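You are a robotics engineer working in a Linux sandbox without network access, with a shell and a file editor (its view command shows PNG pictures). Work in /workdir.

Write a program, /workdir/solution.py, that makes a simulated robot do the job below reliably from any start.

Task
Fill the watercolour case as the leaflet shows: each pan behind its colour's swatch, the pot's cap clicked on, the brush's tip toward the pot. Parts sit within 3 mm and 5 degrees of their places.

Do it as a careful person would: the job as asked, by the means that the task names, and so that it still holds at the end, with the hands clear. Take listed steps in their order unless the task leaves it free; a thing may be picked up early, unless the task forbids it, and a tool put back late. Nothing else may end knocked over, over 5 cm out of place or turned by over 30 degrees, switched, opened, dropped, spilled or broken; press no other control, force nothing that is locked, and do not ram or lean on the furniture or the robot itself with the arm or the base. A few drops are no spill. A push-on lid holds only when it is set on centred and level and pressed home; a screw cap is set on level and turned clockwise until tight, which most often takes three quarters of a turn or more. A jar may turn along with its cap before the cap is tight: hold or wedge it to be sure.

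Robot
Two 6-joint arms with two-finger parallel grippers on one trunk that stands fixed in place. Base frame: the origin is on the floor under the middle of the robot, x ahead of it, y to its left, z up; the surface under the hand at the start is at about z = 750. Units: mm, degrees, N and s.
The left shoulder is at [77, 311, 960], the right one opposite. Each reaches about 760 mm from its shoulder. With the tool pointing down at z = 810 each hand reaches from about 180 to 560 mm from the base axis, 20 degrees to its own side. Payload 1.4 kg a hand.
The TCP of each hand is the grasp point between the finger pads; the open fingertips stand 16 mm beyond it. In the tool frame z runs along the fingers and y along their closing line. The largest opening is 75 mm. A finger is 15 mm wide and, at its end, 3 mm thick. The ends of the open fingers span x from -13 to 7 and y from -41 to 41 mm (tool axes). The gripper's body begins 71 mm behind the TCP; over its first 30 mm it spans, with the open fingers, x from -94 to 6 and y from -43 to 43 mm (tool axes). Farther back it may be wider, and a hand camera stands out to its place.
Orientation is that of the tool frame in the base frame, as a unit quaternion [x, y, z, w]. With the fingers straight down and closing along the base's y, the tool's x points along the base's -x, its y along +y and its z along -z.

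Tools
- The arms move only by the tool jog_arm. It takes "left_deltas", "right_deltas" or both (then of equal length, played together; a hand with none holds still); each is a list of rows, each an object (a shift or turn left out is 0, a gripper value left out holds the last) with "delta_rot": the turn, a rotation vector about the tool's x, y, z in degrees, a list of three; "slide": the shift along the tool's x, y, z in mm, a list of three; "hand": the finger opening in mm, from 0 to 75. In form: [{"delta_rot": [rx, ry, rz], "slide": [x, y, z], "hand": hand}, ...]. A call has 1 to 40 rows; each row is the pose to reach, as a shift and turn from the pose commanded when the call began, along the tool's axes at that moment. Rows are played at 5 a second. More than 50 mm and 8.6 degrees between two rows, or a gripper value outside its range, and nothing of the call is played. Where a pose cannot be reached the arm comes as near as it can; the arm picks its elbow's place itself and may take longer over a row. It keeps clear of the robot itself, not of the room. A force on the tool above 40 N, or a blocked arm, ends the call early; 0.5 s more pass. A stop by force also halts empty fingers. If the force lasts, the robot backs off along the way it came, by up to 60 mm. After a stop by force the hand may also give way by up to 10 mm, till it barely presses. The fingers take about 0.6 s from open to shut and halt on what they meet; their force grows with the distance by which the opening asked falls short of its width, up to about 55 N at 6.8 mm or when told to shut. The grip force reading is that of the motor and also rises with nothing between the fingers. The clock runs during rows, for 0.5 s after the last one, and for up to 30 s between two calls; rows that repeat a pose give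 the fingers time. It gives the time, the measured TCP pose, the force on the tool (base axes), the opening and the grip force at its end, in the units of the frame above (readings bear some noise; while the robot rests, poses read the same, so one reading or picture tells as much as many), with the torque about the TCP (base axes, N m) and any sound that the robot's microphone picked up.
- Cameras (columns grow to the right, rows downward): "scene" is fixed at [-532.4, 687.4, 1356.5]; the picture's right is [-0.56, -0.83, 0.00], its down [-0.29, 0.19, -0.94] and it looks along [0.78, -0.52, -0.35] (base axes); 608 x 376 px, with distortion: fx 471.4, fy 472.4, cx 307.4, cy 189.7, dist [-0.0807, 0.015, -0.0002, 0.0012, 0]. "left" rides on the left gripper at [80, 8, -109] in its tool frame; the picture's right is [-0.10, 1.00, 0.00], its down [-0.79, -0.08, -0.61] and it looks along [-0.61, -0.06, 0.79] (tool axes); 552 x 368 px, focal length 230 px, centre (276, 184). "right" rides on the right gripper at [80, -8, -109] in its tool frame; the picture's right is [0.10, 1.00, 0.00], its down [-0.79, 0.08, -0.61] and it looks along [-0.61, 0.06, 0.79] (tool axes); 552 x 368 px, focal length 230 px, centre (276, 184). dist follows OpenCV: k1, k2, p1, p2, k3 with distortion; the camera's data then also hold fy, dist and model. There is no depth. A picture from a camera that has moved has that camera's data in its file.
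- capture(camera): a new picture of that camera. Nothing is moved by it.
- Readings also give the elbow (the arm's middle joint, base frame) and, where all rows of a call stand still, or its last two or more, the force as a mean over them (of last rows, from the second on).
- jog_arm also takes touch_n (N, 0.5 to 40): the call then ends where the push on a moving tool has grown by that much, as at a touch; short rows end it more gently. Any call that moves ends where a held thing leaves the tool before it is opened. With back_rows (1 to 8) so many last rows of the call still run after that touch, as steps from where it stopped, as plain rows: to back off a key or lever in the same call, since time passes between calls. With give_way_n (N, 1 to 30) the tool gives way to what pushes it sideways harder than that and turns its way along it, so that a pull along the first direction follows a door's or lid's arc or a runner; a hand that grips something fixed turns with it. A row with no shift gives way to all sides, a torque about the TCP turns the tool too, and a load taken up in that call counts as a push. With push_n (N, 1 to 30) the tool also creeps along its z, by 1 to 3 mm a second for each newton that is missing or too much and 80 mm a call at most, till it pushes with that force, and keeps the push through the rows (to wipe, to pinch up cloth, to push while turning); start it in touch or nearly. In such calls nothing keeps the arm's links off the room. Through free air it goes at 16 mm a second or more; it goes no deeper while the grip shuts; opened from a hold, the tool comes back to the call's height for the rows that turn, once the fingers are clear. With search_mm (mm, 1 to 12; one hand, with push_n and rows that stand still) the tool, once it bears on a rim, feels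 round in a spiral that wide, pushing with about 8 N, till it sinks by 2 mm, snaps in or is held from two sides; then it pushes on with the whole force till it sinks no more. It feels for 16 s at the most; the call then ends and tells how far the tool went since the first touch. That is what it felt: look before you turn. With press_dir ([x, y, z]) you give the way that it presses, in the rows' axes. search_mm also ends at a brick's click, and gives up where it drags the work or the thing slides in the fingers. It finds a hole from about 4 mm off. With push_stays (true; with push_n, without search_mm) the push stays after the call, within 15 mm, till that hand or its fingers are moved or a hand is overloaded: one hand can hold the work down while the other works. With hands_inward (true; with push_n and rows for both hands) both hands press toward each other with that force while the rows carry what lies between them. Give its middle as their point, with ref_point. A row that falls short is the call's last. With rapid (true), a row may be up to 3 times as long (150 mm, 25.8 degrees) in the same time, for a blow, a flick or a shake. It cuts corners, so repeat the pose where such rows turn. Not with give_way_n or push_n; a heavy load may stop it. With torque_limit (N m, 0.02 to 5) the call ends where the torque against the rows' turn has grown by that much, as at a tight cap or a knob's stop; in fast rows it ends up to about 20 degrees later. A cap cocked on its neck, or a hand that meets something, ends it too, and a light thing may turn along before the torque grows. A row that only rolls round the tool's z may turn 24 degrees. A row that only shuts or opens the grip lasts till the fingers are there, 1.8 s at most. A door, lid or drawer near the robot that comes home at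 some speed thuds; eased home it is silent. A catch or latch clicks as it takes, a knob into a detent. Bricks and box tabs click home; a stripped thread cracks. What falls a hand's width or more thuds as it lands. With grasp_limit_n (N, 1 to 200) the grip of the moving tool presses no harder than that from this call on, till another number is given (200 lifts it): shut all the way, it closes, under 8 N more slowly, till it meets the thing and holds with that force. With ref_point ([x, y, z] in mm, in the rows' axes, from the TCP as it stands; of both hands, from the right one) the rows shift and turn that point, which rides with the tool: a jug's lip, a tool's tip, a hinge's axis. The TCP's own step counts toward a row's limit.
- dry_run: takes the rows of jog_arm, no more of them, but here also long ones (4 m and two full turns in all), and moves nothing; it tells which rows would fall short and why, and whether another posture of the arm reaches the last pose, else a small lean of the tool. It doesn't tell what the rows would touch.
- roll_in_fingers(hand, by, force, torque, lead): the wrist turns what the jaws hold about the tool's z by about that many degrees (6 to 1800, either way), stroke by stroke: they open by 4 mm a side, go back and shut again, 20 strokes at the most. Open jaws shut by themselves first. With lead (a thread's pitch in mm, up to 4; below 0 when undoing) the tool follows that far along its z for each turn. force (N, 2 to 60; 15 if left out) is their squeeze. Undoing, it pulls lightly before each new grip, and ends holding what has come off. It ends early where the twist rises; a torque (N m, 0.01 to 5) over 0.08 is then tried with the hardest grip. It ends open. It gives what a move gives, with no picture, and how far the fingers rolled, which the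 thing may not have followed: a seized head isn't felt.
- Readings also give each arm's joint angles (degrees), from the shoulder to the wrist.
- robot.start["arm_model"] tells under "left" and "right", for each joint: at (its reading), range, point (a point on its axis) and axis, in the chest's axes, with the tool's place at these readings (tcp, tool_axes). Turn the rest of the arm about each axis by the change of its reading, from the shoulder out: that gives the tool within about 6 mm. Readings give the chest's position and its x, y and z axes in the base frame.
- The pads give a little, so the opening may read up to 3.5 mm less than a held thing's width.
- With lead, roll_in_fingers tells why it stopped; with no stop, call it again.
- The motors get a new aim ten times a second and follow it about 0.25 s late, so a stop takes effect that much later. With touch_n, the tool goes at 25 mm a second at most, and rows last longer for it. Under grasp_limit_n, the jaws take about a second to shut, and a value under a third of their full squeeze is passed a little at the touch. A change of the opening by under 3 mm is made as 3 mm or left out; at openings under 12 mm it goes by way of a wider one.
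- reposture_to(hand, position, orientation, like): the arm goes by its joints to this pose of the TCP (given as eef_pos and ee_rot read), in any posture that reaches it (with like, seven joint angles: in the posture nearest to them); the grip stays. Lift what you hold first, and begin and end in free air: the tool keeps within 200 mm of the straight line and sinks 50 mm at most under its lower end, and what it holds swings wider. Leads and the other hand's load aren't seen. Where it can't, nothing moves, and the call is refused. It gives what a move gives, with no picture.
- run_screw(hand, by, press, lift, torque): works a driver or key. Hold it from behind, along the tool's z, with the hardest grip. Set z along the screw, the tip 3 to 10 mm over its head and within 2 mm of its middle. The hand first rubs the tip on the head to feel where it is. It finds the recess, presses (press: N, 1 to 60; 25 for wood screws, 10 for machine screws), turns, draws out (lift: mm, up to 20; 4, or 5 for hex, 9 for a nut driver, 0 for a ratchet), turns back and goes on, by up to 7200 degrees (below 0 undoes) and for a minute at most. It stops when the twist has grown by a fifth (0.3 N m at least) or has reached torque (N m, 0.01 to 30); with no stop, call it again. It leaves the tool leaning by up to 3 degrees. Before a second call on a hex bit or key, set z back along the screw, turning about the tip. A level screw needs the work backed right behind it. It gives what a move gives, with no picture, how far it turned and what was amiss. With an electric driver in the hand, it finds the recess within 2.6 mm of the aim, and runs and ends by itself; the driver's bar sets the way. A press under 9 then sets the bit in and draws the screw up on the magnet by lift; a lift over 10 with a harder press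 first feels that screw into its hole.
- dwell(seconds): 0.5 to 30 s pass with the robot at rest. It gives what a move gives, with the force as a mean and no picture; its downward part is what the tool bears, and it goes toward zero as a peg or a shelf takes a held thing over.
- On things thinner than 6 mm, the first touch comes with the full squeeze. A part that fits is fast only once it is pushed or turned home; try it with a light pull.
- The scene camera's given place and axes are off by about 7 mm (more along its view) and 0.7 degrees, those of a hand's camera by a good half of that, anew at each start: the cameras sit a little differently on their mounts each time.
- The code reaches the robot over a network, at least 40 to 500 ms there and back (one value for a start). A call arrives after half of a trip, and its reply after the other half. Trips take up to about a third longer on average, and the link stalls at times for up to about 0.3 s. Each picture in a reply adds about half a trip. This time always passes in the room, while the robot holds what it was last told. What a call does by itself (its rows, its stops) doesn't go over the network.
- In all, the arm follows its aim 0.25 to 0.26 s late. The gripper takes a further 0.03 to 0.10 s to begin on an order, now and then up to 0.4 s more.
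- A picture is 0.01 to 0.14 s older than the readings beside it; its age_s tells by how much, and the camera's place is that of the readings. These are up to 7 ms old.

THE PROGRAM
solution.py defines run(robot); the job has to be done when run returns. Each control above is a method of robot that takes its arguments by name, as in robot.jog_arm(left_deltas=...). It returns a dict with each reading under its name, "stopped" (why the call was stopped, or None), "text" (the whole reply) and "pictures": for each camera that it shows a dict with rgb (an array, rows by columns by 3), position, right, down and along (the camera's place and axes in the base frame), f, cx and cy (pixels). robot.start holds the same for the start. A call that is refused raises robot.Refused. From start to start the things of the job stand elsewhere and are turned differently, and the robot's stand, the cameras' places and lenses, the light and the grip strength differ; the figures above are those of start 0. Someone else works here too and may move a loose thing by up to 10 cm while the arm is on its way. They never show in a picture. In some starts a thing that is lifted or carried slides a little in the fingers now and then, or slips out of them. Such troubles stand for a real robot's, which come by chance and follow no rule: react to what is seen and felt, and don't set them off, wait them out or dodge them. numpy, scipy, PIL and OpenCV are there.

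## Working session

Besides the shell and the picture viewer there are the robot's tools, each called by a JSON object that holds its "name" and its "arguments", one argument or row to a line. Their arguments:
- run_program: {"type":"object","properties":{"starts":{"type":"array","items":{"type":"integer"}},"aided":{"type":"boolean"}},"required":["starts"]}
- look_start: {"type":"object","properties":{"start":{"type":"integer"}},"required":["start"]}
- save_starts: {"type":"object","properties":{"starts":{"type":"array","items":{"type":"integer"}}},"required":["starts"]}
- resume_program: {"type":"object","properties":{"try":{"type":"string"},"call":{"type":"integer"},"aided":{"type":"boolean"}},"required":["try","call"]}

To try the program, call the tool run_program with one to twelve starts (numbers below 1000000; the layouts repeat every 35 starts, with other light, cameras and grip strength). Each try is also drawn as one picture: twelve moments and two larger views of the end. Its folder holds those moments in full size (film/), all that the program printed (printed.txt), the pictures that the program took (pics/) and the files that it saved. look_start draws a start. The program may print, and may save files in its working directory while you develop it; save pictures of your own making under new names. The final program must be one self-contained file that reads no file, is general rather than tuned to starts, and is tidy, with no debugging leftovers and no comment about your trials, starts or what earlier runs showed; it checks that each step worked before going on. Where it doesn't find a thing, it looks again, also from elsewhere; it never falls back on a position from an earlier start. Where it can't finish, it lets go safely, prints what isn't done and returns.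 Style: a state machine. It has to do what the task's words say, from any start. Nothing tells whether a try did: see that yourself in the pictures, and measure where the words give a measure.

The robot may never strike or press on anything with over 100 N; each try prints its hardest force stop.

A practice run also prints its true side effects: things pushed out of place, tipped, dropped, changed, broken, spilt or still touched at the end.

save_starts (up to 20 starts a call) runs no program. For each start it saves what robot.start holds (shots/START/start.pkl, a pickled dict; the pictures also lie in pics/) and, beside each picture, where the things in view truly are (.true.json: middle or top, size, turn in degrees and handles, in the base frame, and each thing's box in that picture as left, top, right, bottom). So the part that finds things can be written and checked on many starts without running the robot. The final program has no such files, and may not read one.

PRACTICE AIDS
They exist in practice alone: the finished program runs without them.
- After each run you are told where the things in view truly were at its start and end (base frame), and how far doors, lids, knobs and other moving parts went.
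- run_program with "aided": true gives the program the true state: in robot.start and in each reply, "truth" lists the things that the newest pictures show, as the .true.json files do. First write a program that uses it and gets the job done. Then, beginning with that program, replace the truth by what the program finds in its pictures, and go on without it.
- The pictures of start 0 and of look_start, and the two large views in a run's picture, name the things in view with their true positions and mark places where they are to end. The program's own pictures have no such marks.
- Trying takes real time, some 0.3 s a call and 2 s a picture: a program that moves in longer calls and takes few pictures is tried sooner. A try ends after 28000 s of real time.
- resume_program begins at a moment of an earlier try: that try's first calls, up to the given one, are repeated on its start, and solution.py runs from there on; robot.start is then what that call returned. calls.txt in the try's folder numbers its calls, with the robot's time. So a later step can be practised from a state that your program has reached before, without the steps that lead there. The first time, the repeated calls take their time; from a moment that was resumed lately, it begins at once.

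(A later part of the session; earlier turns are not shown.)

```bash
cd /workdir && cat src/d_arm.py src/e_world.py
```

```text
# ---------------------------------------------------------------- an arm

class Trouble(Exception):
    """A step did not go as planned."""


class Arm:
    """An arm's motion in the world's frame. Its readings are off, so it carries a model
    of their errors (joint offsets and a shift of its base), fitted to sightings of the case."""

    JOINTS = [0, 1, 3, 4, 5, 6]
    STRAIGHTEST_ELBOW, LONGEST_REACH, WRIST, TRUNK_FRONT = 22, 620, (-44, 0, -180), 195
    ERROR_SPREAD = np.array([6, 3, 3, 3, 3, 3, 25, 25, 25])
    SIGHTING_SPREAD = np.array([0.8, 0.8, 0.8, 0.2, 0.2, 0.2])

    def __init__(self, robot, name):
        self.robot, self.name, self.side = robot, name, 1 if name == "left" else -1
        model = robot.start["arm_model"][name]
        chest = pose(robot.start["chest position"], np.transpose(robot.start["chest axes"]))
        self.zero, self.limits, points, axes = (np.array(model[key], float)[self.JOINTS]
                                                for key in ("at", "range", "point", "axis"))
        self.limits[2, 0] = self.STRAIGHTEST_ELBOW
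        self.points, self.axes = apply(chest, points), unit(axes @ chest[:3, :3].T)
        self.tool_at_zero = twist(untwist(chest @ pose(model["tcp"], np.transpose(model["tool_axes"]))))
        self.mount, self.cast = camera_mount(self.side), np.ones(3)
        self.error, self.trim, self.sightings = np.zeros(9), np.eye(4), []
        self.parked, self.measured, self.gripping, self.heard_snap = True, False, False, False
        self.take_readings(robot.start)

    def chain(self, joints):
        """The tool's pose at these joint angles, and its Jacobian."""
        T, points, axes = np.eye(4), [], []
        for point, axis, angle in zip(self.points, self.axes, joints - self.zero):
            points.append(T[:3, :3] @ point + T[:3, 3])
            axes.append(T[:3, :3] @ axis)
            R = rotation(axis * angle)
            T = T @ pose(point - R @ point, R)
        T = T @ self.tool_at_zero
        return T, np.vstack([np.cross(axes, T[:3, 3] - points).T * RAD, np.transpose(axes)])

    def invert(self, T, joints):
        weights, last = np.array([1, 1, 1, 4, 4, 4]), np.inf
        for _ in range(40):
            reached, jacobian = self.chain(joints)
            miss, A = gap(reached, T) * weights, jacobian * weights[:, None]
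            size = np.linalg.norm(miss)
            if size < 0.02 or abs(last - size) < 0.002 * size:
                break
            step = np.linalg.solve(A.T @ A + 0.02 * np.eye(6), A.T @ miss)
            joints, last = joints + step * min(1, 25 / np.abs(step).max()), size
            joints[2] = max(joints[2], self.STRAIGHTEST_ELBOW - 5)
        return joints, size < 0.3

    def predict(self, joints):
        return pose(self.error[6:]) @ self.chain(joints + self.error[:6])[0]

    @property
    def tool(self):
        return self.trim @ self.predict(self.joints)

    @property
    def practised(self):
        return len(self.sightings) >= 3

    def solve(self, T):
        """The joint readings for a pose of the tool, and how many degrees they have to spare."""
        near_trunk, T = (T @ self.mount)[0, 3] < self.TRUNK_FRONT, pose(-self.error[6:]) @ T
        if near_trunk or np.linalg.norm(apply(T, self.WRIST) - self.points[1]) > self.LONGEST_REACH:
            return self.joints, -np.inf
        joints, reached = self.invert(T, np.array([20, 50, 70, 50, 90, 0.0]))
        joints = joints - self.error[:6]
        spare = np.minimum(joints - self.limits[:, 0], self.limits[:, 1] - joints)
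        spare[2] /= 3
        return joints, spare.min() if reached else -np.inf

    def sighted(self, tool, exact):
        """Takes in where the tool was seen to be."""
        if exact:
            self.sightings = [(joints, T) for joints, T in self.sightings if np.abs(joints - self.joints).max() > 4]
            self.sightings.append((self.joints, tool))
            for _ in range(3):
                rows, misses = [np.diag(1 / self.ERROR_SPREAD)], [-self.error / self.ERROR_SPREAD]
                for joints, T in self.sightings:
                    jacobian = np.c_[self.chain(joints + self.error[:6])[1], np.eye(6, 3)]
                    rows.append(jacobian / self.SIGHTING_SPREAD[:, None])
                    misses.append(gap(self.predict(joints), T) / self.SIGHTING_SPREAD)
                self.error = self.error + np.linalg.lstsq(np.vstack(rows), np.concatenate(misses), rcond=None)[0]
        self.trim = tool @ inverse(self.predict(self.joints))

    def take_readings(self, reply):
        name = self.name
        self.reading = pose(reply[name + "_eef_pos"], Rotation.from_quat(reply[name + "_ee_rot"]).as_matrix())
        self.joints = self.invert(self.reading, np.array(reply[name + "_joint angles"], float)[self.JOINTS])[0]
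        self.opening = reply[name + "_grip_width"]

    def listen(self, reply):
        self.heard_snap |= any(sound in str(reply.get("heard")) for sound in ("snap", "click"))

    def jog(self, rows, **options):
        try:
            reply = self.robot.jog_arm(**{self.name + "_deltas": rows}, **options)
        except self.robot.Refused as refusal:
            raise Trouble(refusal) from None
        self.take_readings(reply)
        self.listen(reply)
        if reply["stopped"] and "touch_n" not in options:
            raise Trouble(reply["stopped"])
        return reply

    def follow(self, stops, pace, opening=None):
        """Goes through poses given as the arm reads them, by at most `pace` a row."""
        poses = [self.reading]
        for stop in stops:
            last, step = poses[-1], untwist(inverse(poses[-1]) @ stop)
            count = 1 + int(max(np.linalg.norm(step[:3]) / pace, np.linalg.norm(step[3:]) / 7))
            poses += [last @ twist(step * (k + 1) / count) for k in range(count)]
        poses += poses[-1:] * 2
        hand = {} if opening is None else {"hand": float(opening)}
        for first in range(0, len(poses) - 1, 24):
            steps = [untwist(inverse(poses[first]) @ T) for T in poses[first + 1:first + 25]]
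            self.jog([{"slide": step[:3].tolist(), "delta_rot": step[3:].tolist(), **hand} for step in steps])

    def joints_for(self, T):
        joints, spare = self.solve(inverse(self.trim) @ T)
        if spare < -1:
            raise Trouble("out of reach")
        return joints

    def move(self, T, pace=10, opening=None):
        """A short, straight move."""
        self.follow([self.chain(self.joints_for(T))[0]], pace, opening)

    def lift(self, height, pace=10):
        """Goes straight up, as far as the arm reaches."""
        for share in (1, 0.7, 0.4):
            if self.solve(inverse(self.trim) @ raised(self.tool, share * height))[1] > -1:
                return self.move(raised(self.tool, share * height), pace)
        self.move(self.tool @ pose(-Z * height), pace)

    def travel(self, T, headroom, pace, opening=None):
        """A long move. `headroom` tells by how much a pose on the way has to be raised."""
        self.trim, self.parked = np.eye(4), False
        start, joints = self.tool, self.joints_for(T)
        count = 2 + int(max(distance(start, T) / 20, np.abs(joints - self.joints).max() / 5))
        shares = np.linspace(0, 1, count)
        route = [self.joints + share * (joints - self.joints) for share in shares]
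        poses = [self.predict(joints) for joints in route]
        rises = np.array([start[2, 3] + share * (T[2, 3] - start[2, 3]) - P[2, 3] for share, P in zip(shares, poses)])
        extra = np.pad([headroom(raised(P, rise)) for P, rise in zip(poses, rises)], 1)
        rises += np.max([extra[:-2], extra[1:-1], extra[2:]], axis=0)
        stops = [raised(self.chain(joints)[0], rise) for joints, rise in zip(route, rises)]
        self.follow(stops + [self.chain(joints)[0]], pace, opening)

    def push_down(self, force):
        """Presses down. The soft wrist would make a leaning hand slide ahead, so the push aims behind."""
        down = unit(-Z - 0.6 * self.tool[:3, 2] * (X + Y)) @ self.tool[:3, :3]
        if force <= 30:
            self.jog([{"slide": [0, 0, 0]}] * 8, push_n=force, press_dir=down.tolist())
        else:
            self.jog([{"slide": (down * depth).tolist()} for depth in range(1, 16)], touch_n=force - 30)

    def open(self, opening):
        self.gripping = False
        self.jog([{"hand": float(opening)}] * 2)

    def shut(self, force):
        self.gripping = True
        self.jog([{"hand": 0.0}] * 3, grasp_limit_n=force)

    def capture(self):
        reply = self.robot.capture(camera=self.name)
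        self.listen(reply)
        return View(reply["pictures"][self.name], self.cast, self.tool, self.mount, self.opening)

    def measure_mount(self):
        """Finds where the camera sits on the hand, from the fingers' outlines."""
        views = []
        for opening in (14, 40, 75):
            self.open(opening)
            views.append(self.capture())
        tool = views[0].tool
        for view in views:
            view.tool = tool
        result = fit(views, finger_edges, tool, (4, 4, 4, 0.3, 0.3, 0.3), reaches=(20, 14, 8, 4, 3, 2),
                     screens=lambda view: [])
        if result.quality > 0.5:
            self.mount, self.measured = inverse(result.pose) @ tool @ self.mount, True


# ---------------------------------------------------------------- what is known of the scene

Place = namedtuple("Place", "name shape seat")
PLACES = [Place(name + " pan", PANS[name], pose(SWATCHES[name] + POCKET_FROM_SWATCH)) for name in PAINTS] + [
    Place("water pot", POT, pose(RING)),
    Place("pot cap", CAP, pose(RING + Z * 36)),
    Place("brush", BRUSH, pose(BRUSH_SEAT, rotation(Z * -90)))]
PAN_PLACES, (POT_PLACE, CAP_PLACE, BRUSH_PLACE) = PLACES[:-3], PLACES[-3:]

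# How far a part may be from a guess of its pose, if it lies ...
LYING = (10, 10, 0.6, 0.3, 0.3, 10)       # on a known level
ABOUT_LYING = (10, 10, 2, 1, 1, 10)       # the same, seen from a pose that is less well known
SEATED = (2, 2, 0.3, 0.3, 0.3, 3)         # in its place
UPRIGHT = (10, 10, 10, 0.5, 0.5, 10)      # on any level
ASKEW = (5, 5, 5, 12, 12, 10)             # anyhow
IN_HAND = (1, 0.5, 1.2, 1, 1.2, 1)        # between the fingers (y along their closing line, z up)
SLIPPED = (1, 0.7, 6, 1.5, 10, 1.5)       # the same, after a slip


class Thing:
    def __init__(self, shape, T):
        self.shape, self.pose = shape, T
        self.place = None                 # where it is seated
        self.sightings, self.colours = 0, []

    def is_like(self, shape):
        return type(self.shape) is type(shape)


def paint_colour(view, T):
    """A pan's paint as a share of its white rim's brightness; None if no even paint shows."""
    grid = apply(T, list(itertools.product(np.linspace(-14, 14, 9), np.linspace(-8, 8, 5), [PAN.face])))
    grid = grid[view.shows(grid, view.hand(), 0)]
    if len(grid) < 10:
        return None
    paint = view.sample(view.project(grid)[None])[0]
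    across = [(x, side * y, PAN.face)
              for x in np.linspace(-16, 16, 9) for side in (1, -1) for y in np.linspace(11.5, 14, 6)]
    rim = view.sample(view.project(apply(T, across)).reshape(-1, 6, 2)).max(axis=1)
    white = np.percentile(rim.mean(axis=1), 70)
    middle = np.median(paint, axis=0)
    even = np.percentile(np.abs(paint - middle).max(axis=1), 90) < 0.15 * white
    return middle / white if even else None


def colour_costs(colours):
    """How badly a pan's colour samples go with each paint. Glare adds white to a sample."""
    paints, costs = np.array(list(PAINTS.values())) / 225, []
    for colour in colours:
        glare = np.linspace(0, 0.8, 17)[:, None, None]
        misses = colour - (paints + glare * (1 - paints))
        brightness = misses.mean(axis=2)
        hue = np.square(misses - brightness[..., None]).sum(axis=2)
        costs.append(np.log1p((hue / 0.06 ** 2 + (brightness / 0.12) ** 2 + 4 * glare[..., 0]).min(axis=0) / 2))
    return np.mean(costs, axis=0)


def painted(view, shape, T):
    """The shape, for a pan in the paint that shows at that pose; None if there is no such paint."""
    if not isinstance(shape, Pan):
        return shape
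    colour = paint_colour(view, T)
    return None if colour is None else PAN_PLACES[colour_costs([colour]).argmin()].shape


class World:
    def __init__(self):
        self.case = self.ground = None
        self.things = []
        self.stands = []
        self.held, self.hold = None, None     # the part in the fingers, and its pose in the tool's frame

    def height(self, level):
        return self.case[2, 3] + level

    def over_case(self, T, margin=0):
        x, y, _ = apply(inverse(self.case), T[:3, 3])
        return abs(x) < CASE_X + margin and abs(y) < CASE_Y + margin

    def seated(self, place):
        return next((thing for thing in self.things if thing.place is place), None)

    def parts(self, skip=None):
        return [(thing.pose, thing.shape.solid) for thing in self.things if thing not in (skip, self.held)]

    def obstacles(self, skip=None):
        return ([(self.ground, solid) for solid in GROUND] + self.stands + self.parts(skip)
                + [(self.case, solid) for solid in [CASE_FLOOR] + CASE_FRAME + CASE_FITTINGS])

    def screens(self, thing):
        """What may hide a part in the case from a camera."""
        return lambda view: view.hand() + self.parts(thing) + [(self.case, solid) for solid in CASE_FITTINGS]

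    def spare_poses(self, thing, place):
        """Free spots for a part on the table before the mat, where both arms reach."""
        front = min(apply(self.ground, X * MAT_FRONT)[0], apply(self.case, CASE_FLOOR.corners)[:, 0].min() - 30)
        level = self.height(TABLE + thing.shape.lies_at[0])
        poses = [pose((front - back, y, level), place.seat[:3, :3])
                 for back in (32, 75) for y in (0, 70, -70, 140, -140)]
        return [T for T in poses if all(solid.clearance(apply(inverse(P) @ T, thing.shape.solid.skin)).min() > 22
                                        for P, solid in self.parts(thing))]

    def clearance(self, tool, opening, skip):
        points = apply(tool, hand_points(opening))
        points = points[points[:, 2] < self.height(70)]
        return min(solid.clearance(apply(inverse(T), points)).min(initial=50) for T, solid in self.obstacles(skip))

    def headroom(self, tool):
        """By how much the hand and its load have to rise to pass over all things."""
        if self.case is None:
            return 0
        points, rise = apply(tool, hand_points(45)), 0
        if self.held:
            points = np.vstack([points, apply(tool @ self.hold, self.held.shape.solid.skin)])
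        for T, solid in self.obstacles():
            local, top = apply(inverse(T), points)[:, :2], apply(T, solid.corners)[:, 2].max()
            low, high = solid.corners[:, :2].min(axis=0) - 10, solid.corners[:, :2].max(axis=0) + 10
            rise = (top + 6 - points[((local > low) & (local < high)).all(axis=1), 2]).max(initial=rise)
        return rise

    # ---- the case

    def fit_case(self, view, guess, slack):
        shift = guess @ inverse(guess if self.case is None else self.case)
        pans = [place for place in PAN_PLACES if self.seated(place)]
        screens = [(guess, solid) for solid in CASE_FRAME + CASE_FITTINGS]
        screens += [(shift @ T, solid) for T, solid in self.parts()]
        if self.held:
            screens.append((view.tool @ self.hold, self.held.shape.solid))

        def edges(view, eye):
            return np.vstack([case_edges(eye)] + [moved(seat, pan.top_edges(apply(inverse(seat), eye), 3, 0.5))
                                                  for _, pan, seat in pans])

        return fit([view], edges, guess, slack, 12, (5, 4, 3, 2, 1.5), view.tool, lambda view: view.hand() + screens)

    def track_case(self, view):
        """Fits the case near where it is expected."""
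        results = []
        for depth, roll in ((0, 0), (3, 0), (-3, 0), (0, 1), (0, -1)):
            nudge = view.camera @ twist((0, 0, depth, 0, 0, roll)) @ inverse(view.camera)
            results.append(self.fit_case(view, nudge @ self.case, (2.5, 2.5, 2.5, 0.6, 0.6, 0.6)))
            if not 0 < results[-1].quality < 0.8:
                break
        return max(results, key=lambda result: result.quality)

    def seek_case(self, view):
        """Fits the case wherever its colours show, be they swatches or seated pans."""
        guess = guess_case(view)
        if guess is None or tilt(guess) > 15:
            return None
        results = [self.fit_case(view, guess @ pose(shift), (30, 30, 30, 5, 5, 5))
                   for shift in (np.zeros(3), -POCKET_FROM_SWATCH - PAN.height * Z)]
        return max(results, key=lambda result: result.quality)

    def anchor(self, arm, view):
        """Corrects the view's and the arm's pose by the case; tells whether enough of it shows."""
        result = self.track_case(view) if arm.practised else None
        if result is None or result.quality < 0.66:
            result = self.seek_case(view)
            if result is None or result.quality < 0.66 or result.support < 0.2:
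                return False
            if self.case is None:
                self.case = self.ground = levelled(result.pose)
            elif arm.practised and (np.abs(gap(self.case, result.pose))[[0, 1, 5]] > (8, 8, 2.5)).any():
                self.shift_case(levelled(result.pose, self.height(0)))
        elif result.support < (0.04 if self.held else 0.1):
            return False
        view.tool = self.case @ inverse(result.pose) @ view.tool
        arm.sighted(view.tool, exact=result.support > 0.3)
        return True

    def shift_case(self, case):
        for thing in self.things:
            if thing.place:
                thing.pose = case @ inverse(self.case) @ thing.pose
        self.case = case

    # ---- the parts

    def nearest_level(self, shape, T):
        """The height at which a loose part would lie, on the mat or the table."""
        heights = [self.height(level + lift) for level in (MAT, TABLE) for lift in shape.lies_at]
        return min(heights, key=lambda height: abs(height - T[2, 3]))

    def settle(self, view, shape, guess, search=0):
        """Fits a loose part: on the mat or the table if its size agrees with that, else anyhow."""
        free = locate([view], shape, guess, UPRIGHT, search=search)
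        if free.quality < 0.3:
            return free
        askew = locate([view], shape, free.pose, ASKEW)
        if self.over_case(free.pose, 5):
            return askew
        height, face = self.nearest_level(shape, free.pose), view.project(apply(free.pose, Z * shape.face))
        guess = levelled(pose(view.on_plane(face[None], height + shape.face)[0], free.pose[:3, :3]), height)
        level = locate([view], shape, guess, LYING if view.anchored else ABOUT_LYING, reaches=(3, 2, 1.5))
        return likelier(shape, level, askew, 0.1)

    def notice(self, view, shapes=(PAN, POT, CAP, BRUSH), anywhere=False):
        """Takes in the loose parts that a picture shows: upright ones beside the case, or all."""
        for kind in shapes:
            level = MAT + kind.lies_at[-1]
            seeds = [(painted(view, kind, seed), seed) for height in (level, level + 20)[:1 + anywhere]
                     for outline in outlines(view, kind, self.height(height + kind.face))
                     if distance(outline, view.camera) < 380 and (anywhere or not self.over_case(outline))
                     for seed in kind.seeds(outline)]
            results = [(shape, self.settle(view, shape, seed)) for shape, seed in seeds if shape]
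            taken = []
            for shape, result in sorted(results, key=lambda found: -found[1].support):
                lying = tilt(result.pose) < 3 and result.pose[2, 3] < self.height(level + 4)
                if (result.quality > shape.least_quality and result.support > 0.6 and (lying or anywhere)
                        and all(distance(result.pose, T) > 18 for T in taken)):
                    taken.append(result.pose)
                    self.record(view, shape, result.pose, lying)

    def record(self, view, shape, T, lying):
        colours = [paint_colour(view, T)] if isinstance(shape, Pan) else []
        if colours and colours[0] is None:
            return
        if lying and not self.over_case(T):
            T = levelled(T, self.nearest_level(shape, T))
        thing = next((t for t in self.things if t.is_like(shape) and distance(t.pose, T) < 18), None)
        if thing is None:
            thing = Thing(shape, T)
            self.things.append(thing)
        if not thing.place:
            thing.pose = alike(shape, T, thing.pose)
            thing.sightings += 1
            thing.colours += colours
        if shape is BRUSH and T[2, 3] > self.height(MAT + 12) and not self.over_case(T) and not self.stands:
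            self.stands = [(T, solid) for solid in BRUSH.stands]

    def thing_for(self, place):
        """The loose part that belongs in a place, if it is known."""
        loose = [thing for thing in self.things if thing.is_like(place.shape) and not thing.place]
        if not isinstance(place.shape, Pan) or not loose:
            return max(loose, key=lambda thing: thing.sightings, default=None)
        empty = [k for k, other in enumerate(PAN_PLACES) if not self.seated(other)]
        costs = np.transpose([colour_costs(thing.colours)[empty] for thing in loose])
        _, choices = linear_sum_assignment(np.c_[costs, np.full((len(empty),) * 2, 2.0)])
        choice = choices[[PAN_PLACES[k].name for k in empty].index(place.name)]
        return loose[choice] if choice < len(loose) else None
```

```bash
cd /workdir && cat src/f_job.py
```

```text
# ---------------------------------------------------------------- the job

class State(enum.Enum):
    SURVEY = enum.auto()      # calibrate the arms, find the case and the parts
    CHOOSE = enum.auto()      # take up the leaflet's next step
    SEARCH = enum.auto()      # look for a part whose place is not known
    PLAN = enum.auto()        # choose arm, grip and destination
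    PICK = enum.auto()
    SET_ASIDE = enum.auto()   # lay the part on the table, for another grip or the other arm
    PUT = enum.auto()         # steer the part into its place
    CHECK = enum.auto()       # see that it sits there
    PRESS = enum.auto()       # click the cap on
    REVIEW = enum.auto()      # see that all parts still sit in their places
    RECOVER = enum.auto()
    FINISH = enum.auto()
    DONE = enum.auto()


Plan = namedtuple("Plan", "cost arm grip opening pick_stance put_stance spare")

HOVER = 27                    # height of a carried part above the case's floor
BACK_OFF = pose(-Z * 45)
MOST_TRIES, MOST_TROUBLES, MOST_REVIEWS = 12, 30, 3


def within(miss, limits):
    return (np.abs(miss) < limits).all()


class Job:
    def __init__(self, robot):
        self.arms = [Arm(robot, "left"), Arm(robot, "right")]
        self.world = World()
        self.place = self.thing = self.way = self.first_hold = self.slipped_hold = None
        self.last_seen, self.clicked = {}, False
        self.tries, self.troubles, self.reviews = Counter(), 0, 0

    def run(self):
        state = State.SURVEY
        while state is not State.DONE:
            state = self.step(state)
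        missing = [place.name for place in PLACES if not self.world.seated(place)]
        print("Not done: " + ", ".join(missing) if missing else "The case is filled.")

    def step(self, state):
        try:
            return getattr(self, state.name.lower())()
        except Trouble as trouble:
            print(f"{state.name.lower()}: {trouble}")
            self.troubles += 1
            if state is State.FINISH:
                return State.DONE
            return State.RECOVER if self.troubles < MOST_TROUBLES else State.FINISH

    # ---- looking and moving

    def look(self):
        view = self.arm.capture()
        view.anchored = self.world.anchor(self.arm, view)
        return view

    def travel(self, T, opening=None):
        held = self.world.held
        self.arm.travel(T, self.world.headroom, 25 if held else 45, None if held else opening)

    def park(self):
        arm = self.arm
        if not arm.parked:
            self.travel(pose(arm.points[0] * (X + Y) + (230, arm.side * 90, 950)) @ leaning(0))
            arm.parked = True

    def use(self, arm):
        if arm is not self.arm:
            self.park()
            self.arm = arm

    def nearest_arm(self, point):
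        return min(self.arms, key=lambda arm: np.linalg.norm(arm.points[1] - point))

    def aim(self, point, away, bearing):
        """Points the hand at a spot, from that far and about that way. Tells whether it could."""
        for swing, pitch in sorted(itertools.product((0, -20, 20, -40, 40), (10, 18, 26, 34, 42)),
                                   key=lambda option: abs(option[0]) + option[1]):
            T = pose(point) @ turn(Z * (bearing + swing)) @ leaning(pitch) @ pose(-Z * away)
            if self.arm.solve(T)[1] > 3:
                self.travel(T, 75)
                return True
        return False

    def find_case(self):
        """Looks about until the case shows, and gives that view."""
        arm = self.arm
        spots = [(x, arm.side * y, 760) for x, y in ((500, 20), (480, 180), (400, 0), (580, 120), (460, -120))]
        for spot in ([] if self.world.case is None else [self.world.case[:3, 3]]) + spots:
            if self.aim(spot, 160, -arm.side * 15):
                if not arm.measured:
                    arm.measure_mount()
                view = self.look() if arm.measured else None
                if view and view.anchored:
                    return view
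        return None

    # ---- finding things

    def survey(self):
        for arm in self.arms:
            self.use(arm)
            view = self.find_case()
            if not view:
                print("the case is not to be seen")
                return State.FINISH
            arm.cast = arm.cast * colour_cast(view, self.world.case)
            for x, y, away, bearing in ((-30, 60, 110, -45), (-20, 90, 100, 10), (-45, 240, 150, -35),
                                        (-40, 270, 130, 35), (70, 250, 120, 0)):
                if self.aim(apply(self.world.case, (x, arm.side * y, 0)), away, arm.side * bearing):
                    view = self.look()
                    if view.anchored or arm.practised:
                        self.world.notice(view)
        return State.CHOOSE

    def choose(self):
        world = self.world
        for place in PLACES:
            ready = place is not CAP_PLACE or world.seated(POT_PLACE) and not self.clicked
            if ready and not world.seated(place) and self.tries[place.name] < MOST_TRIES:
                self.place, self.thing = place, world.thing_for(place)
                self.tries[place.name] += 1
                if not self.thing:
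                    return State.SEARCH
                self.thing.shape = place.shape
                return State.PLAN
        return State.REVIEW

    def lose(self, T):
        """Forgets the part, which is to be sought around a pose."""
        self.last_seen[self.place.name] = T[:3, 3] * (X + Y) + Z * self.world.height(0)
        self.world.things.remove(self.thing)

    def search(self):
        world, name = self.world, self.place.name
        spots = [apply(world.case, (x, y, 0)) for y in (300, 150, 0, -150, -300) for x in (-110, 60)]
        if name in self.last_seen:
            last = self.last_seen[name]
            spots = [last, last] + sorted(spots, key=lambda spot: np.linalg.norm(spot - last))
        for count, spot in enumerate(spots, self.tries[name]):
            self.use(self.nearest_arm(spot))
            if self.aim(spot, 125, self.arm.side * (25 if count % 2 else -25)):
                view = self.look()
                world.notice(view)
                if not world.thing_for(self.place):
                    world.notice(view, [self.place.shape], anywhere=True)
                if world.thing_for(self.place):
                    return State.CHOOSE
        self.tries[name] += 3
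        return State.CHOOSE

    # ---- planning

    def destination(self):
        """The part's pose in its place."""
        world = self.world
        if self.place is CAP_PLACE:
            return raised(levelled(world.seated(POT_PLACE).pose, world.height(0)), self.place.seat[2, 3])
        return world.case @ self.place.seat

    def stance(self, arm, T, grip, opening):
        """The cost and the turn of the part at pose T with which an arm best has that grip on it."""
        options = []
        for stance in self.thing.shape.symmetries:
            tool = T @ stance @ grip.pose
            spare = arm.solve(tool)[1]
            if spare > 2:
                spare = min(spare, arm.solve(raised(tool, max(15, self.world.height(HOVER) - T[2, 3])))[1],
                            arm.solve(tool @ BACK_OFF)[1])
            if spare > 2:
                room = self.world.clearance(tool, opening, self.thing)
                if room > -1.5:
                    lean = 180 - tilt(tool)
                    options.append((max(0, 9 - spare) / 4 + max(0, 3 - room) / 2 + lean / 60, stance))
        return min(options, key=lambda option: option[0], default=None)

    def best_plan(self, source, spare=None):
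        """The best way to take the part from a pose to its place, or to a spare spot."""
        shape, plans = self.thing.shape, []
        grips = [grip for grip in shape.grips() if spare is not None or grip.width == shape.width]
        for arm, grip in itertools.product(self.arms, grips):
            put = self.stance(arm, self.destination() if spare is None else spare, grip, grip.width)
            for play in (14, 8, 3) if put else ():
                pick = self.stance(arm, source, grip, grip.width + play)
                if pick:
                    cost = grip.cost + pick[0] + put[0] + (14 - play) / 8
                    plans.append(Plan(cost, arm, grip, grip.width + play, pick[1], put[1], spare))
        return min(plans, key=lambda plan: plan.cost, default=None)

    def plan(self):
        self.way = self.best_plan(self.thing.pose)
        for spare in self.world.spare_poses(self.thing, self.place)[:4]:
            if not self.way and self.best_plan(spare):
                self.way = self.best_plan(self.thing.pose, spare)
        if self.way:
            return State.PICK
        print(f"no way to take the {self.place.name}")
        self.lose(self.thing.pose)
        self.tries[self.place.name] += 2
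        return State.CHOOSE

    # ---- picking

    def grasp_pose(self):
        return self.thing.pose @ self.way.pick_stance @ self.way.grip.pose

    def relocate(self, view):
        """Measures the part where it was last seen. Tells whether it is still there."""
        result = self.world.settle(view, self.thing.shape, self.thing.pose, search=12)
        if result.quality < 0.6 or result.support < 0.3:
            return False
        self.thing.pose = result.pose
        return True

    def pick(self):
        thing, plan, world = self.thing, self.way, self.world
        self.use(plan.arm)
        arm = self.arm
        self.travel(self.grasp_pose() @ BACK_OFF, max(plan.opening, 50))
        view = self.look()
        world.notice(view)
        if not self.relocate(view):
            self.lose(thing.pose)
            return State.CHOOSE
        if (world.thing_for(self.place) is not thing or arm.solve(self.grasp_pose())[1] < 0
                or world.clearance(self.grasp_pose(), plan.opening, thing) < -3):
            return State.CHOOSE
        arm.move(self.grasp_pose() @ pose(-Z * 16), 20, plan.opening)
        for gain in (1, 0.7, 0.7, 0):
            if not self.relocate(self.look()):
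                raise Trouble("the part has gone")
            miss = untwist(inverse(arm.tool) @ self.grasp_pose())
            if not gain or within(miss, (2, 1.5, 1.5, 2, 3, 2)):
                break
            arm.move(arm.tool @ twist(gain * miss))
        arm.shut(thing.shape.squeeze)
        if not self.grips():
            raise Trouble("the fingers did not close on the part")
        world.held, world.hold = thing, inverse(arm.tool) @ thing.pose @ plan.pick_stance
        world.hold[1, 3] = 0
        self.first_hold, self.slipped_hold, arm.heard_snap = world.hold, world.hold, False
        self.measure_hold(self.look())
        arm.lift(max(15, world.height(HOVER) - thing.pose[2, 3]))
        return State.PUT if plan.spare is None else State.SET_ASIDE

    def grips(self):
        return abs(self.arm.opening - self.way.grip.width + 1) < 4

    def measure_hold(self, view):
        """Measures how the part sits in the fingers, in which it may slide and swing."""
        def attempt(hold, swing, slack, search):
            guess = pinch @ turn(Y * swing) @ inverse(pinch) @ view.tool @ hold
            return locate([view], shape, guess, slack, search=search, reaches=(6, 4, 3, 2, 2)[not search:],
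                          pivot=pinch, screens=screens)

        shape, (up_x, _, up_z) = self.thing.shape, view.tool[2, :3]
        pinch = view.tool @ pose(FINGERTIP - 4 * Z, rotation(Y * np.arctan2(up_x, up_z) / RAD))
        screens = View.hand if shape is BRUSH else lambda view: []
        best, latest = (attempt(hold, 0, IN_HAND, 0) for hold in (self.first_hold, self.slipped_hold))
        rough = best_fit(attempt(self.slipped_hold, swing, SLIPPED, 16) for swing in (0, 7, -7, 16, -16))
        slipped = best_fit([rough] + [attempt(inverse(view.tool) @ rough.pose, swing, SLIPPED, 0) for swing in (4, -4)])
        if latest.score > best.score + 0.04:
            best = latest
        if slipped.score > best.score + 0.07:
            best, self.slipped_hold = slipped, inverse(view.tool) @ slipped.pose
        if best.quality < 0.5:
            raise Trouble("the part does not show between the fingers")
        self.world.hold = inverse(view.tool) @ best.pose

    # ---- putting

    def let_go(self):
        arm, world = self.arm, self.world
        self.thing.pose = arm.tool @ world.hold @ inverse(self.way.put_stance)
        world.held = None
        arm.open(arm.opening + (3.2 if self.thing.is_like(PAN) else 7))
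        arm.lift(18, 6)
        arm.move(arm.tool @ pose(-Z * 20), 20, max(50, self.way.grip.width + 20))

    def set_aside(self):
        arm, world, thing, plan = self.arm, self.world, self.thing, self.way
        spots = [] if plan.spare is None else [plan.spare]
        for spot in spots + world.spare_poses(thing, self.place) + [thing.pose]:
            put = self.stance(arm, spot, plan.grip, plan.grip.width)
            if put:
                break
        self.way = plan._replace(put_stance=put[1] if put else plan.pick_stance)
        tool = spot @ self.way.put_stance @ plan.grip.pose
        lowest = [apply(T, thing.shape.solid.corners)[:, 2].min()
                  for T in (spot, alike(thing.shape, tool @ world.hold, spot))]
        tool = raised(tool, lowest[0] - lowest[1] - 0.5)
        self.travel(raised(tool, 25))
        self.look()
        arm.move(tool, 6)
        self.let_go()
        self.relocate(self.look())
        return State.CHOOSE

    def miss(self, goal):
        """How the held part is seen to be off a pose."""
        view = self.look()
        if not view.anchored:
            raise Trouble("the case is not where it was")
        self.measure_hold(view)
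        return gap(goal, self.arm.tool @ self.world.hold)

    def steer(self, goal):
        """Brings the held part to a pose in free air, by sight."""
        target, tolerance = goal, np.array([0.7, 0.7, 2.4, 2, 2, 1.2])
        for _ in range(5):
            self.arm.move(target @ inverse(self.world.hold), 8)
            miss = self.miss(goal)
            if within(miss, tolerance):
                return
            target = nudged(goal, miss * np.where(np.abs(miss) < tolerance / 2, 1, 0.3))

    def lower(self, aim, goal):
        """Lowers the held part for as long as it sinks. Gives how it is then off its place, None if it is in."""
        shape, height = self.thing.shape, np.inf
        for _ in range(3):
            self.arm.move(raised(aim, 0.8) @ inverse(self.world.hold), 5)
            miss = self.miss(goal)
            if within(miss, (2.5, 2.5, 0.65 * shape.rim, 4, 4, 3)) or shape is CAP and self.arm.heard_snap:
                return None
            if miss[2] > height - 1 or np.hypot(*miss[3:5]) > 3:
                break
            height = miss[2]
        return miss

    def put(self):
        world, shape = self.world, self.thing.shape
        goal, case = self.destination() @ self.way.put_stance, world.case
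        above = raised(goal, max(shape.rim + 10, world.height(HOVER) - goal[2, 3]))
        self.travel(above @ inverse(world.hold))
        self.miss(above)
        if world.case is not case:
            return State.RECOVER
        aim = goal
        for _ in range(3):
            if not self.holds_as_planned():
                raise Trouble("the part has slipped in the fingers")
            self.steer(raised(aim, shape.rim + 3))
            miss = self.lower(aim, goal)
            if miss is None:
                self.let_go()
                return State.PRESS if shape is CAP else State.CHECK
            # The side that has caught stands higher. A cap has to go toward it, other parts away from it.
            high_side = np.cross(Z, miss[3:]) / max(np.hypot(*miss[3:5]), 4)
            aim = pose(high_side * (0.5 if shape is CAP else -1)) @ aim
        raise Trouble("the part does not go in")

    def holds_as_planned(self):
        return within(untwist(self.way.grip.pose @ self.world.hold), (12, 5, 7, 8, 15, 8))

    def sits(self, thing, place, views):
        """Measures a part as if it sat in its place, and as if it lay askew. Tells whether it sits there."""
        def attempt(guess, slack):
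            return locate(views, thing.shape, guess, slack, search=8, screens=self.world.screens(thing))

        seat = alike(thing.shape, self.world.case @ place.seat, thing.pose)
        guesses = [thing.pose] + [raised(seat, 2.5) @ turn(7 * axis) for axis in (X, -X, Y, -Y)]
        best = likelier(thing.shape, attempt(seat, SEATED), best_fit(attempt(T, ASKEW) for T in guesses), 0.06)
        if best.quality < 0.6 or best.support < 0.25:
            return False
        thing.pose = best.pose
        return np.linalg.norm(departure(thing.shape, best.pose, seat), axis=1).max() < 2.6

    def confirm(self, thing, place, views):
        """Tells whether a part sits in its place, looking from more sides if it does not seem to."""
        views = [view for view in views if view.anchored]
        if views and self.sits(thing, place, views):
            return True
        spot, views = apply(self.world.case, place.seat[:3, 3]), []
        self.use(self.nearest_arm(spot))
        for bearing in (-30, 15):
            if self.aim(spot, 80, self.arm.side * bearing):
                views = [view for view in views + [self.look()] if view.anchored]
                if views and self.sits(thing, place, views):
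                    return True
        return False

    def check(self):
        if self.confirm(self.thing, self.place, [] if self.place is BRUSH_PLACE else [self.look()]):
            self.thing.place = self.place
        return State.CHOOSE

    def press(self):
        arm, cap = self.arm, self.thing
        if not self.relocate(self.look()) and not arm.heard_snap:
            return State.CHOOSE
        miss = gap(self.destination(), alike(CAP, cap.pose, self.destination()))
        if not arm.heard_snap and within(miss, (3, 3, 4.5, 6, 6, 180)):
            top = pose(apply(self.destination(), Z * (CAP.height + 2)))
            tools = (top @ turn(Z * yaw) @ leaning(pitch) @ pose((-FINGER_FRONT, 0, -FINGERTIP[2]))
                     for pitch in range(6, 40, 2) for yaw in (0, 15, -15, 30, -30, 45, -45))
            tool = next((T for T in tools if min(arm.solve(T)[1], arm.solve(raised(T, 20))[1]) > 3), None)
            if tool is None:
                raise Trouble("the cap is out of reach")
            self.travel(raised(tool, 20), 0)
            self.look()
            arm.move(raised(tool, 3))
            for force in (8, 14, 20, 25, 30, 38):
                arm.push_down(force)
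                if arm.heard_snap or np.hypot(*gap(tool, arm.tool)[:2]) > 7:
                    break
            arm.lift(30)
            arm.move(arm.tool @ pose(-Z * 20), 20, 60)
        self.clicked = arm.heard_snap
        return State.CHECK if self.clicked else State.CHOOSE

    # ---- ending

    def review(self):
        world, views = self.world, []
        for arm in sorted(self.arms, key=lambda arm: arm is not self.arm):
            self.use(arm)
            if self.aim(apply(world.case, (15, arm.side * 50, 0)), 120, -arm.side * 10):
                views.append(self.look())
        hidden = POT_PLACE if world.seated(CAP_PLACE) else None
        amiss = [thing for thing in world.things
                 if thing.place and thing.place is not hidden and not self.confirm(thing, thing.place, views)]
        for thing in amiss:
            thing.place = None
        self.reviews += 1
        return State.CHOOSE if amiss and self.reviews < MOST_REVIEWS else State.FINISH

    def recover(self):
        arm, world = self.arm, self.world
        if world.held and not self.grips():
            self.lose(arm.tool @ world.hold)
            world.held = None
        if not world.held and arm.gripping:
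            arm.open(min(75, arm.opening + 4))
        arm.lift(30)
        if not all(arm.measured for arm in self.arms):
            return State.SURVEY
        if not world.held:
            return State.CHOOSE
        self.tries[self.place.name] += 1
        if self.way.spare is None and self.holds_as_planned() and self.tries[self.place.name] % 3 and self.find_case():
            put = self.stance(arm, self.destination(), self.way.grip, self.way.grip.width)
            if put:
                self.way = self.way._replace(put_stance=put[1])
                return State.PUT
        return State.SET_ASIDE

    def finish(self):
        if self.world.held:
            self.set_aside()
        self.park()
        return State.DONE


def run(robot):
    Job(robot).run()
```

```bash
cd /workdir && cat src/z_dev.py; cat s.sh; cat lib.py; cat ed.py; cat pic.py; ls runs | tail -30; ls tmp
```

```text
# ======================= development only =======================
import pickle, sys, time, traceback
np.set_printoptions(precision=2, suppress=True, linewidth=220)
_print = print; LOGF = []
def print(*a, **k):
    import io; b = io.StringIO(); _print(*a, file=b); LOGF.append(b.getvalue())
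    if OPT.get('replay'): _print(*a)
class Rec:
    def __init__(s, r): s.r, s.start, s.log, s.n, s.clock = r, r.start, [], 0, 0; s.Refused = r.Refused
    def jog_arm(s, **k):
        o = s.r.jog_arm(**k); s.n += 1; s.clock = o.get('clock')
        s.log.append(('jog', k, {a: b for a, b in o.items() if a != 'pictures'}))
        ex = [l for l in o['text'].split('\n') if l and not l.startswith(('stops so far', 'left_', 'right_', 'clock', 'chest', 'left joints', 'right joints'))]
        if ex or o['stopped']: print(' ! #%d t=%s' % (s.n, o['clock']), ex)
        return o
    def capture(s, **k):
        o = s.r.capture(**k); s.n += 1; p = dict(o['pictures'][k['camera']]); p['rgb'] = cv2.imencode('.png', p['rgb'])[1]
        s.log.append(('cap', k, dict(pic=p, truth=o.get('truth')))); s.truth = o.get('truth')
        return o
R_ = None; FITS = []; OPT = {}
def C_(j, T): return untwist(inverse(j.world.case) @ T) if j.world.case is not None else untwist(T)
def wrap(cls, name, after):
    f = getattr(cls, name)
    def g(self, *a, **k):
        o = f(self, *a, **k); after(self, o, *a, **k); return o
    setattr(cls, name, g)
_fit = fit
def fit(views, edges_from, guess, *a, **k):
    o = _fit(views, edges_from, guess, *a, **k); FITS.append((R_.n, edges_from, o)); return o
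_step = Job.step
def step(self, state):
    t = time.process_time()
    if state.name not in ('CHOOSE', 'PLAN'): print('==', state.name, self.place and self.place.name, '#%d' % R_.n, 't', R_.clock)
    o = _step(self, state)
    if state.name == 'SURVEY':
        for a in self.arms: print(a.name, 'err', a.error, 'n', len(a.sightings), 'mount', untwist(inverse(camera_mount(a.side)) @ a.mount))
        for p in PLACES:
            th = self.world.thing_for(p); print('  ', p.name, th and '%s n%d c%.2f' % (C_(self, th.pose)[[0, 1, 2, 5]].round(1), th.sightings, th.is_like(PAN) and colour_costs(th.colours)[PLACES.index(p)]))
        print('   things', len(self.world.things))
        if OPT.get('survey'): return State.DONE
    if state.name == 'PLAN' and self.way:
        w = self.way; print('== PLAN', self.place.name, w.arm.name, 'cost %.1f' % w.cost, 'pitch %.0f' % (180 - tilt(w.grip.pose)), 'open', w.opening, 'SPARE' * (w.spare is not None), *([w.grip.pose[0, 3].round(), untwist(w.pick_stance)[3], untwist(w.put_stance)[3]] if self.place is BRUSH_PLACE else []), 'cpu %.1f' % (time.process_time() - t))
    return o
Job.step = step
_anchor = World.anchor
def anchor(self, arm, view):
    t = view.tool; n = len(FITS); c = self.case; o = _anchor(self, arm, view); f = max((f[2] for f in FITS[n:]), key=lambda f: f.quality, default=None)
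    view.n = R_.n; view.note = '#%d %s' % (R_.n, ('A%.1f q%.2f s%.2f' % (distance(t, view.tool), f.quality, f.support) if o else 'none' + (' q%.2f s%.2f' % (f.quality, f.support) if f else '')))
    if c is not None and c is not self.case: print(' ! case shifted', gap(c, self.case))
    if OPT.get('state') in ('survey', 'search', 'recover', 'review'): print('  ', view.note)
    OPT['view'] = view; return o
World.anchor = anchor
_s2 = Job.step
def step2(self, state): OPT['state'] = state.name.lower(); return _s2(self, state)
Job.step = step2
wrap(Arm, 'measure_mount', lambda s, o: print('   mount q%.2f' % FITS[-1][2].quality))
_settle = World.settle
def settle(self, *a, **k):
    n = len(FITS); o = _settle(self, *a, **k); OPT['free'] = FITS[n][2]; return o
World.settle = settle
def V_(a, n=1): return '[' + ' '.join('%.*f' % (n, x + 0) for x in np.round(a, n)) + ']'
def E_(s, T, name):
    """estimate minus truth, case frame"""
    tr = R_.truth or []; key = {'brush': 'mop brush'}.get(name, name.replace(' pan', ' paint pan'))
    c = [x for x in tr if 'case' in x['name']]; t = [x for x in tr if x['name'] == key]
    if c: OPT['tc'] = c[0]
    if not t or 'tc' not in OPT: return ''
    c, t = OPT['tc'], t[0]; C = pose((*c['centre'][:2], 768.6), rotation(Z * (c['yaw'] + 90)))
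    return 'err' + V_(apply(inverse(s.world.case) @ T, Z * (0 if name == 'brush' else t['size'][2] / 2)) - apply(inverse(C), t['centre'])) + (' TILT%d' % t['tilt'] if t['tilt'] > 1 else '')
def F_(T):
    f = next((f[2] for f in FITS[::-1][:20] if distance(f[2].pose, T) < 1e-6), FITS[-1][2]); return 'q%.2f/%.2f' % (f.quality, f.score)
wrap(Job, 'relocate', lambda s, o, v: print('  ', v.note, 'reloc' if o else 'RELOC FAILED', V_(C_(s, s.thing.pose)[[0, 1, 2, 5]]), 't%.0f' % tilt(s.thing.pose), F_(s.thing.pose), 'fz%.1f' % C_(s, OPT['free'].pose)[2], *(['miss', V_(untwist(inverse(s.arm.tool) @ s.grasp_pose())[:3])] if OPT['state'] == 'pick' else []), E_(s, s.thing.pose, s.place.name)))
wrap(Job, 'measure_hold', lambda s, o, v: print('  ', v.note, 'SLIP' if np.allclose(s.slipped_hold, s.world.hold) else 'hold', V_(untwist(inverse(s.way.grip.pose @ s.world.hold))[[0, 2, 4]]), F_(v.tool @ s.world.hold), *(['at', V_(gap(s.destination() @ s.way.put_stance, v.tool @ s.world.hold))] if OPT['state'] == 'put' else ['w', s.arm.opening]), E_(s, v.tool @ s.world.hold, s.place.name)))
def sits_(s, o, th, p, vs):
    if not (o and OPT['state'] == 'review'): print('  ', vs[-1].note, 'sits' if o else 'SITS NOT', p.name, V_(untwist(inverse(s.world.case @ p.seat) @ alike(th.shape, th.pose, s.world.case @ p.seat))), F_(th.pose), 'seated %.2f' % max(f[2].score for f in FITS[-12:-10]), 'askew %.2f' % max(f[2].score for f in FITS[-10:]), E_(s, th.pose, p.name))
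wrap(Job, 'sits', sits_)
wrap(Arm, 'push_down', lambda s, o, f: print('   push', f, V_(s.tool[:3, 3]), 'lean %.0f' % (180 - tilt(s.tool)), R_.log[-1][2][s.name + '_force']))
def run(robot):
    global R_
    R_ = Rec(robot); job = None
    try:
        job = OPT['job'] = Job(R_)
        for p in PLACES:
            if OPT.get('only') and not any(k in p.name for k in OPT['only']): job.tries[p.name] = 99
        job.run()
    except Exception: print(traceback.format_exc()); _print(traceback.format_exc()[-600:])
    finally:
        print('calls', R_.n, 'pics', sum(l[0] == 'cap' for l in R_.log), 'cpu %.0f' % time.process_time(), 'troubles', job.troubles)
        if not OPT.get('replay'):
            pickle.dump((robot.start, R_.log), open('rec.pkl', 'wb')); pickle.dump(VIEWS, open('views.pkl', 'wb')); open('log.txt', 'w').write(''.join(LOGF)); _print(LOGF[-2][:150] + LOGF[-1], end='')
VIEWS = []
_look = Job.look
def look(self):
    v = _look(self); w = self.world
    VIEWS.append(dict(n=R_.n, tool=v.tool, mount=v.mount, opening=v.opening, state=OPT['state'], place=self.place and self.place.name, hold=w.hold if w.held else None, case=w.case, anchored=v.anchored,
                      thing=self.thing and self.thing.pose, things=[(next((k for k in PANS if PANS[k] is t.shape), type(t.shape).__name__), t.pose, t.place and t.place.name) for t in w.things], stands=[T for T, _ in w.stands]))
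    return v
Job.look = look
# fault injection: the part leaves the fingers somewhere on its first carry
_jog = Arm.jog; DROPPED = set()
def jog(self, rows, **o):
    j = OPT.get('job')
    if OPT.get('drop') and j.world.held and OPT['state'] == 'put' and len(rows) > 7 and j.place.name not in DROPPED and any(k in j.place.name for k in OPT['drop']):
        DROPPED.add(j.place.name); rng = np.random.default_rng([OPT.get('seed', 0), PLACES.index(j.place), int(abs(R_.start['left_eef_pos'][0]) * 10)])
        k = int(rng.uniform(0.25, 0.85) * len(rows)); w = self.opening + 5
        _jog(self, [dict(r, hand=w) if i >= k - 1 else r for i, r in enumerate(rows[:k + 1])]); _jog(self, [{'hand': 0.0}] * 3)
        raise Trouble('INJECTED drop at %s' % V_(C_(j, self.tool @ j.world.hold)[:3], 0))
    return _jog(self, rows, **o)
Arm.jog = jog
def search_(s, o):
    key = {'brush': 'mop brush'}.get(s.place.name, s.place.name.replace(' pan', ' paint pan')); t = s.world.thing_for(s.place)
    tr = next((x for l in R_.log[::-1][:30] if l[0] == 'cap' for x in l[2]['truth'] or [] if x['name'] == key), None)
    print(' ! searched', s.place.name, t and V_(C_(s, t.pose), 0), 'true', tr and (tr['centre'], tr['yaw'], tr['tilt']), t and E_(s, t.pose, s.place.name))
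wrap(Job, 'search', search_)
#!/bin/sh
# s.sh RUN : anomalies only
for d in runs/$1*; do echo "#### $d"; grep -n "^ ! \|^[a-z_]*: \|SITS NOT\|FAILED\|SEARCH\|^no way\|Traceback\|Error" $d/log.txt | grep -v "heard: snap'\]" | cut -c1-190 | sed 's/; the commanded pose is now the measured one//'; done
# exec this: current src + load(run) -> {n: View with .d}, draw(), sheet()
import os,sys,pickle,time,glob
exec(''.join(open('/workdir/src/'+f).read() for f in sorted(os.listdir('/workdir/src')) if f.endswith('.py') and f[0]!='z'))
np.set_printoptions(precision=2,suppress=True,linewidth=220)
SH=dict(Pan=PAN,Pot=POT,Cap=CAP,Brush=BRUSH,**PANS)
def load(run,keep=lambda d:True):
    start,LOG=pickle.load(open(f'/workdir/runs/{run}/rec.pkl','rb')); out={}
    casts={}
    for d in pickle.load(open(f'/workdir/runs/{run}/views.pkl','rb')):
        cam=LOG[d['n']-1][1]['camera']; first=d['anchored'] and cam not in casts
        if not keep(d) and not first: continue
        p=dict(LOG[d['n']-1][2]['pic']); p['rgb']=cv2.imdecode(p['rgb'],1)
        if first:
            v=View(p,np.ones(3),d['tool'],d['mount'],d['opening']); casts[cam]=colour_cast(v,d['case']); v.run=run; v.d=d; v.truth=LOG[d['n']-1][2]['truth']; true_pose(v,'brush')
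        if not keep(d): continue
        v=View(p,casts.get(cam,np.ones(3)),d['tool'],d['mount'],d['opening']); v.rgb=p['rgb']; v.cam=cam; v.d=d; v.run=run; v.n=d['n']; v.truth=LOG[d['n']-1][2]['truth']; v.anchored=d['anchored']; out[d['n']]=v
    return out
def world_of(v):
    w=World(); w.case=w.ground=v.d['case']
    for k,T,p in v.d['things']:
        t=Thing(SH[k],T); t.place=next((q for q in PLACES if q.name==p),None); w.things.append(t); t.shape=t.place.shape if t.place else t.shape
        if v.d['hold'] is not None and np.allclose(T,v.d['thing']): w.held,w.hold=t,v.d['hold']
    return w
def draw(v,items,crop=(190,70,370,250),sc=2.8,screens=lambda v:[],label=''):
    im=cv2.resize(np.ascontiguousarray(v.rgb[:,:,::-1]),None,fx=sc,fy=sc,interpolation=cv2.INTER_CUBIC)
    for T,ef in items:
        E=moved(T,ef(v,apply(inverse(T),v.camera[:3,3]))); E=E[v.shows(E[:,:3],screens(v))]
        if not len(E): continue
        n,t,s=v.match(E,1.5); uv=v.project(E[:,:3]); ok=(s>0)&(np.abs(((uv-t)*n).sum(1))<0.7)
        for q,g,e in zip(uv,ok,E): cv2.circle(im,tuple(np.round(((q+0.5)*sc-0.5)*4).astype(int)),4,(0,200,0) if g else (0,0,255) if e[13] else (255,0,0),-1,cv2.LINE_AA,2)
    x0,y0=[int(a*sc) for a in crop[:2]]; im=im[y0:y0+round((crop[3]-crop[1])*sc),x0:x0+round((crop[2]-crop[0])*sc)].copy(); cv2.putText(im,'%s %d %s'%(v.run[9:],v.n,label),(5,22),0,0.6,(0,0,255),2); return im
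def sheet(ims,nc=3):
    ims=list(ims)
    while len(ims)%nc: ims.append(ims[0]*0)
    cv2.imwrite('/workdir/tmp/a.png',np.vstack([np.hstack(ims[i:i+nc]) for i in range(0,len(ims),nc)]))
def true_pose(v,name):
    """True pose in the world frame of the view (None if not listed or tilted)."""
    key={'brush':'mop brush'}.get(name,name.replace(' pan',' paint pan'))
    t=[x for x in v.truth or [] if x['name']==key]; c=[x for x in v.truth or [] if 'case' in x['name']]
    if c: CASES[v.run]=c[0]
    if not t or t[0]['tilt']>2 or v.run not in CASES: return None
    c,t=CASES[v.run],t[0]; C=pose((*c['centre'][:2],768.6),rotation(Z*(c['yaw']+90)))
    h=0 if name=='brush' else t['size'][2]/2
    return v.d['case']@inverse(C)@pose(np.array(t['centre'])-Z*h,rotation(Z*(t['yaw']+90)))
CASES={}
def sub(p,old,new):
    s=open(p).read(); assert s.count(old)==1,(p,old,s.count(old)); open(p,'w').write(s.replace(old,new))
def between(p,a,b,new):
    s=open(p).read(); i=s.index(a); j=s.index(b,i); open(p,'w').write(s[:i]+new+s[j:])
A,B,C,D,E,F,G=('/workdir/src/'+n+'.py' for n in 'a_geometry b_vision c_models d_arm e_world f_job z_dev'.split())
# pic.py run n1 n2 ... : raw pictures by call number; env CROP, SC, NC
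import sys,os,pickle,cv2,numpy as np
start,LOG=pickle.load(open(f'/workdir/runs/{sys.argv[1]}/rec.pkl','rb')); ims=[]; sc=float(os.environ.get('SC',1))
for n in map(int,sys.argv[2:]):
    while LOG[n-1][0]!='cap': n+=1
    im=np.ascontiguousarray(cv2.imdecode(LOG[n-1][2]['pic']['rgb'],1)[:,:,::-1])
    if os.environ.get('CROP'): x0,y0,x1,y1=map(int,os.environ['CROP'].split(',')); im=im[y0:y1,x0:x1]
    im=cv2.resize(im,None,fx=sc,fy=sc,interpolation=cv2.INTER_CUBIC); cv2.putText(im,str(n),(5,22),0,0.7,(0,0,255),2); ims.append(im)
nc=min(len(ims),int(os.environ.get('NC',3)))
while len(ims)%nc: ims.append(ims[0]*0)
cv2.imwrite('/workdir/tmp/a.png',np.vstack([np.hstack(ims[i:i+nc]) for i in range(0,len(ims),nc)]))
007_start4
008_start4
009_start0
009_start27
009_start4
010_start0
010_start27
010_start4
011_start0
011_start27
012_start0
012_start27
013_start17
013_start2
013_start22
013_start4
014_start17
014_start18
014_start25
014_start31
015_start103
015_start71
015_start73
015_start75
015_start76
015_start77
015_start78
015_start79
016_start80
016_start81
a.png
anch_012_start0.pkl
anch_012_start27.pkl
anch_013_start17.pkl
anch_013_start2.pkl
anch_013_start22.pkl
anch_013_start4.pkl
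anch_014_start17.pkl
anch_014_start18.pkl
anch_014_start25.pkl
anch_014_start31.pkl
b.png
cams0.pkl
col.py
dims.py
fing.pkl
fingdata.pkl
jogs.py
o.py
o1.txt
o2.txt
ov.py
t1.py
t2.py
t3.py
t4.py
u1.py
u2.py
u3.py
v1.py
v2.py
v3.py
v4.py
views.pkl
w1.py
w2.py
w3.py
w4.py
w5.py
w6.py
w7.py
w8.py
x1.py
x2.py
y1.py
y2.py
y3.py
y4.py
y5.py
y6.py
y7.py
z1.py
z2.py
```

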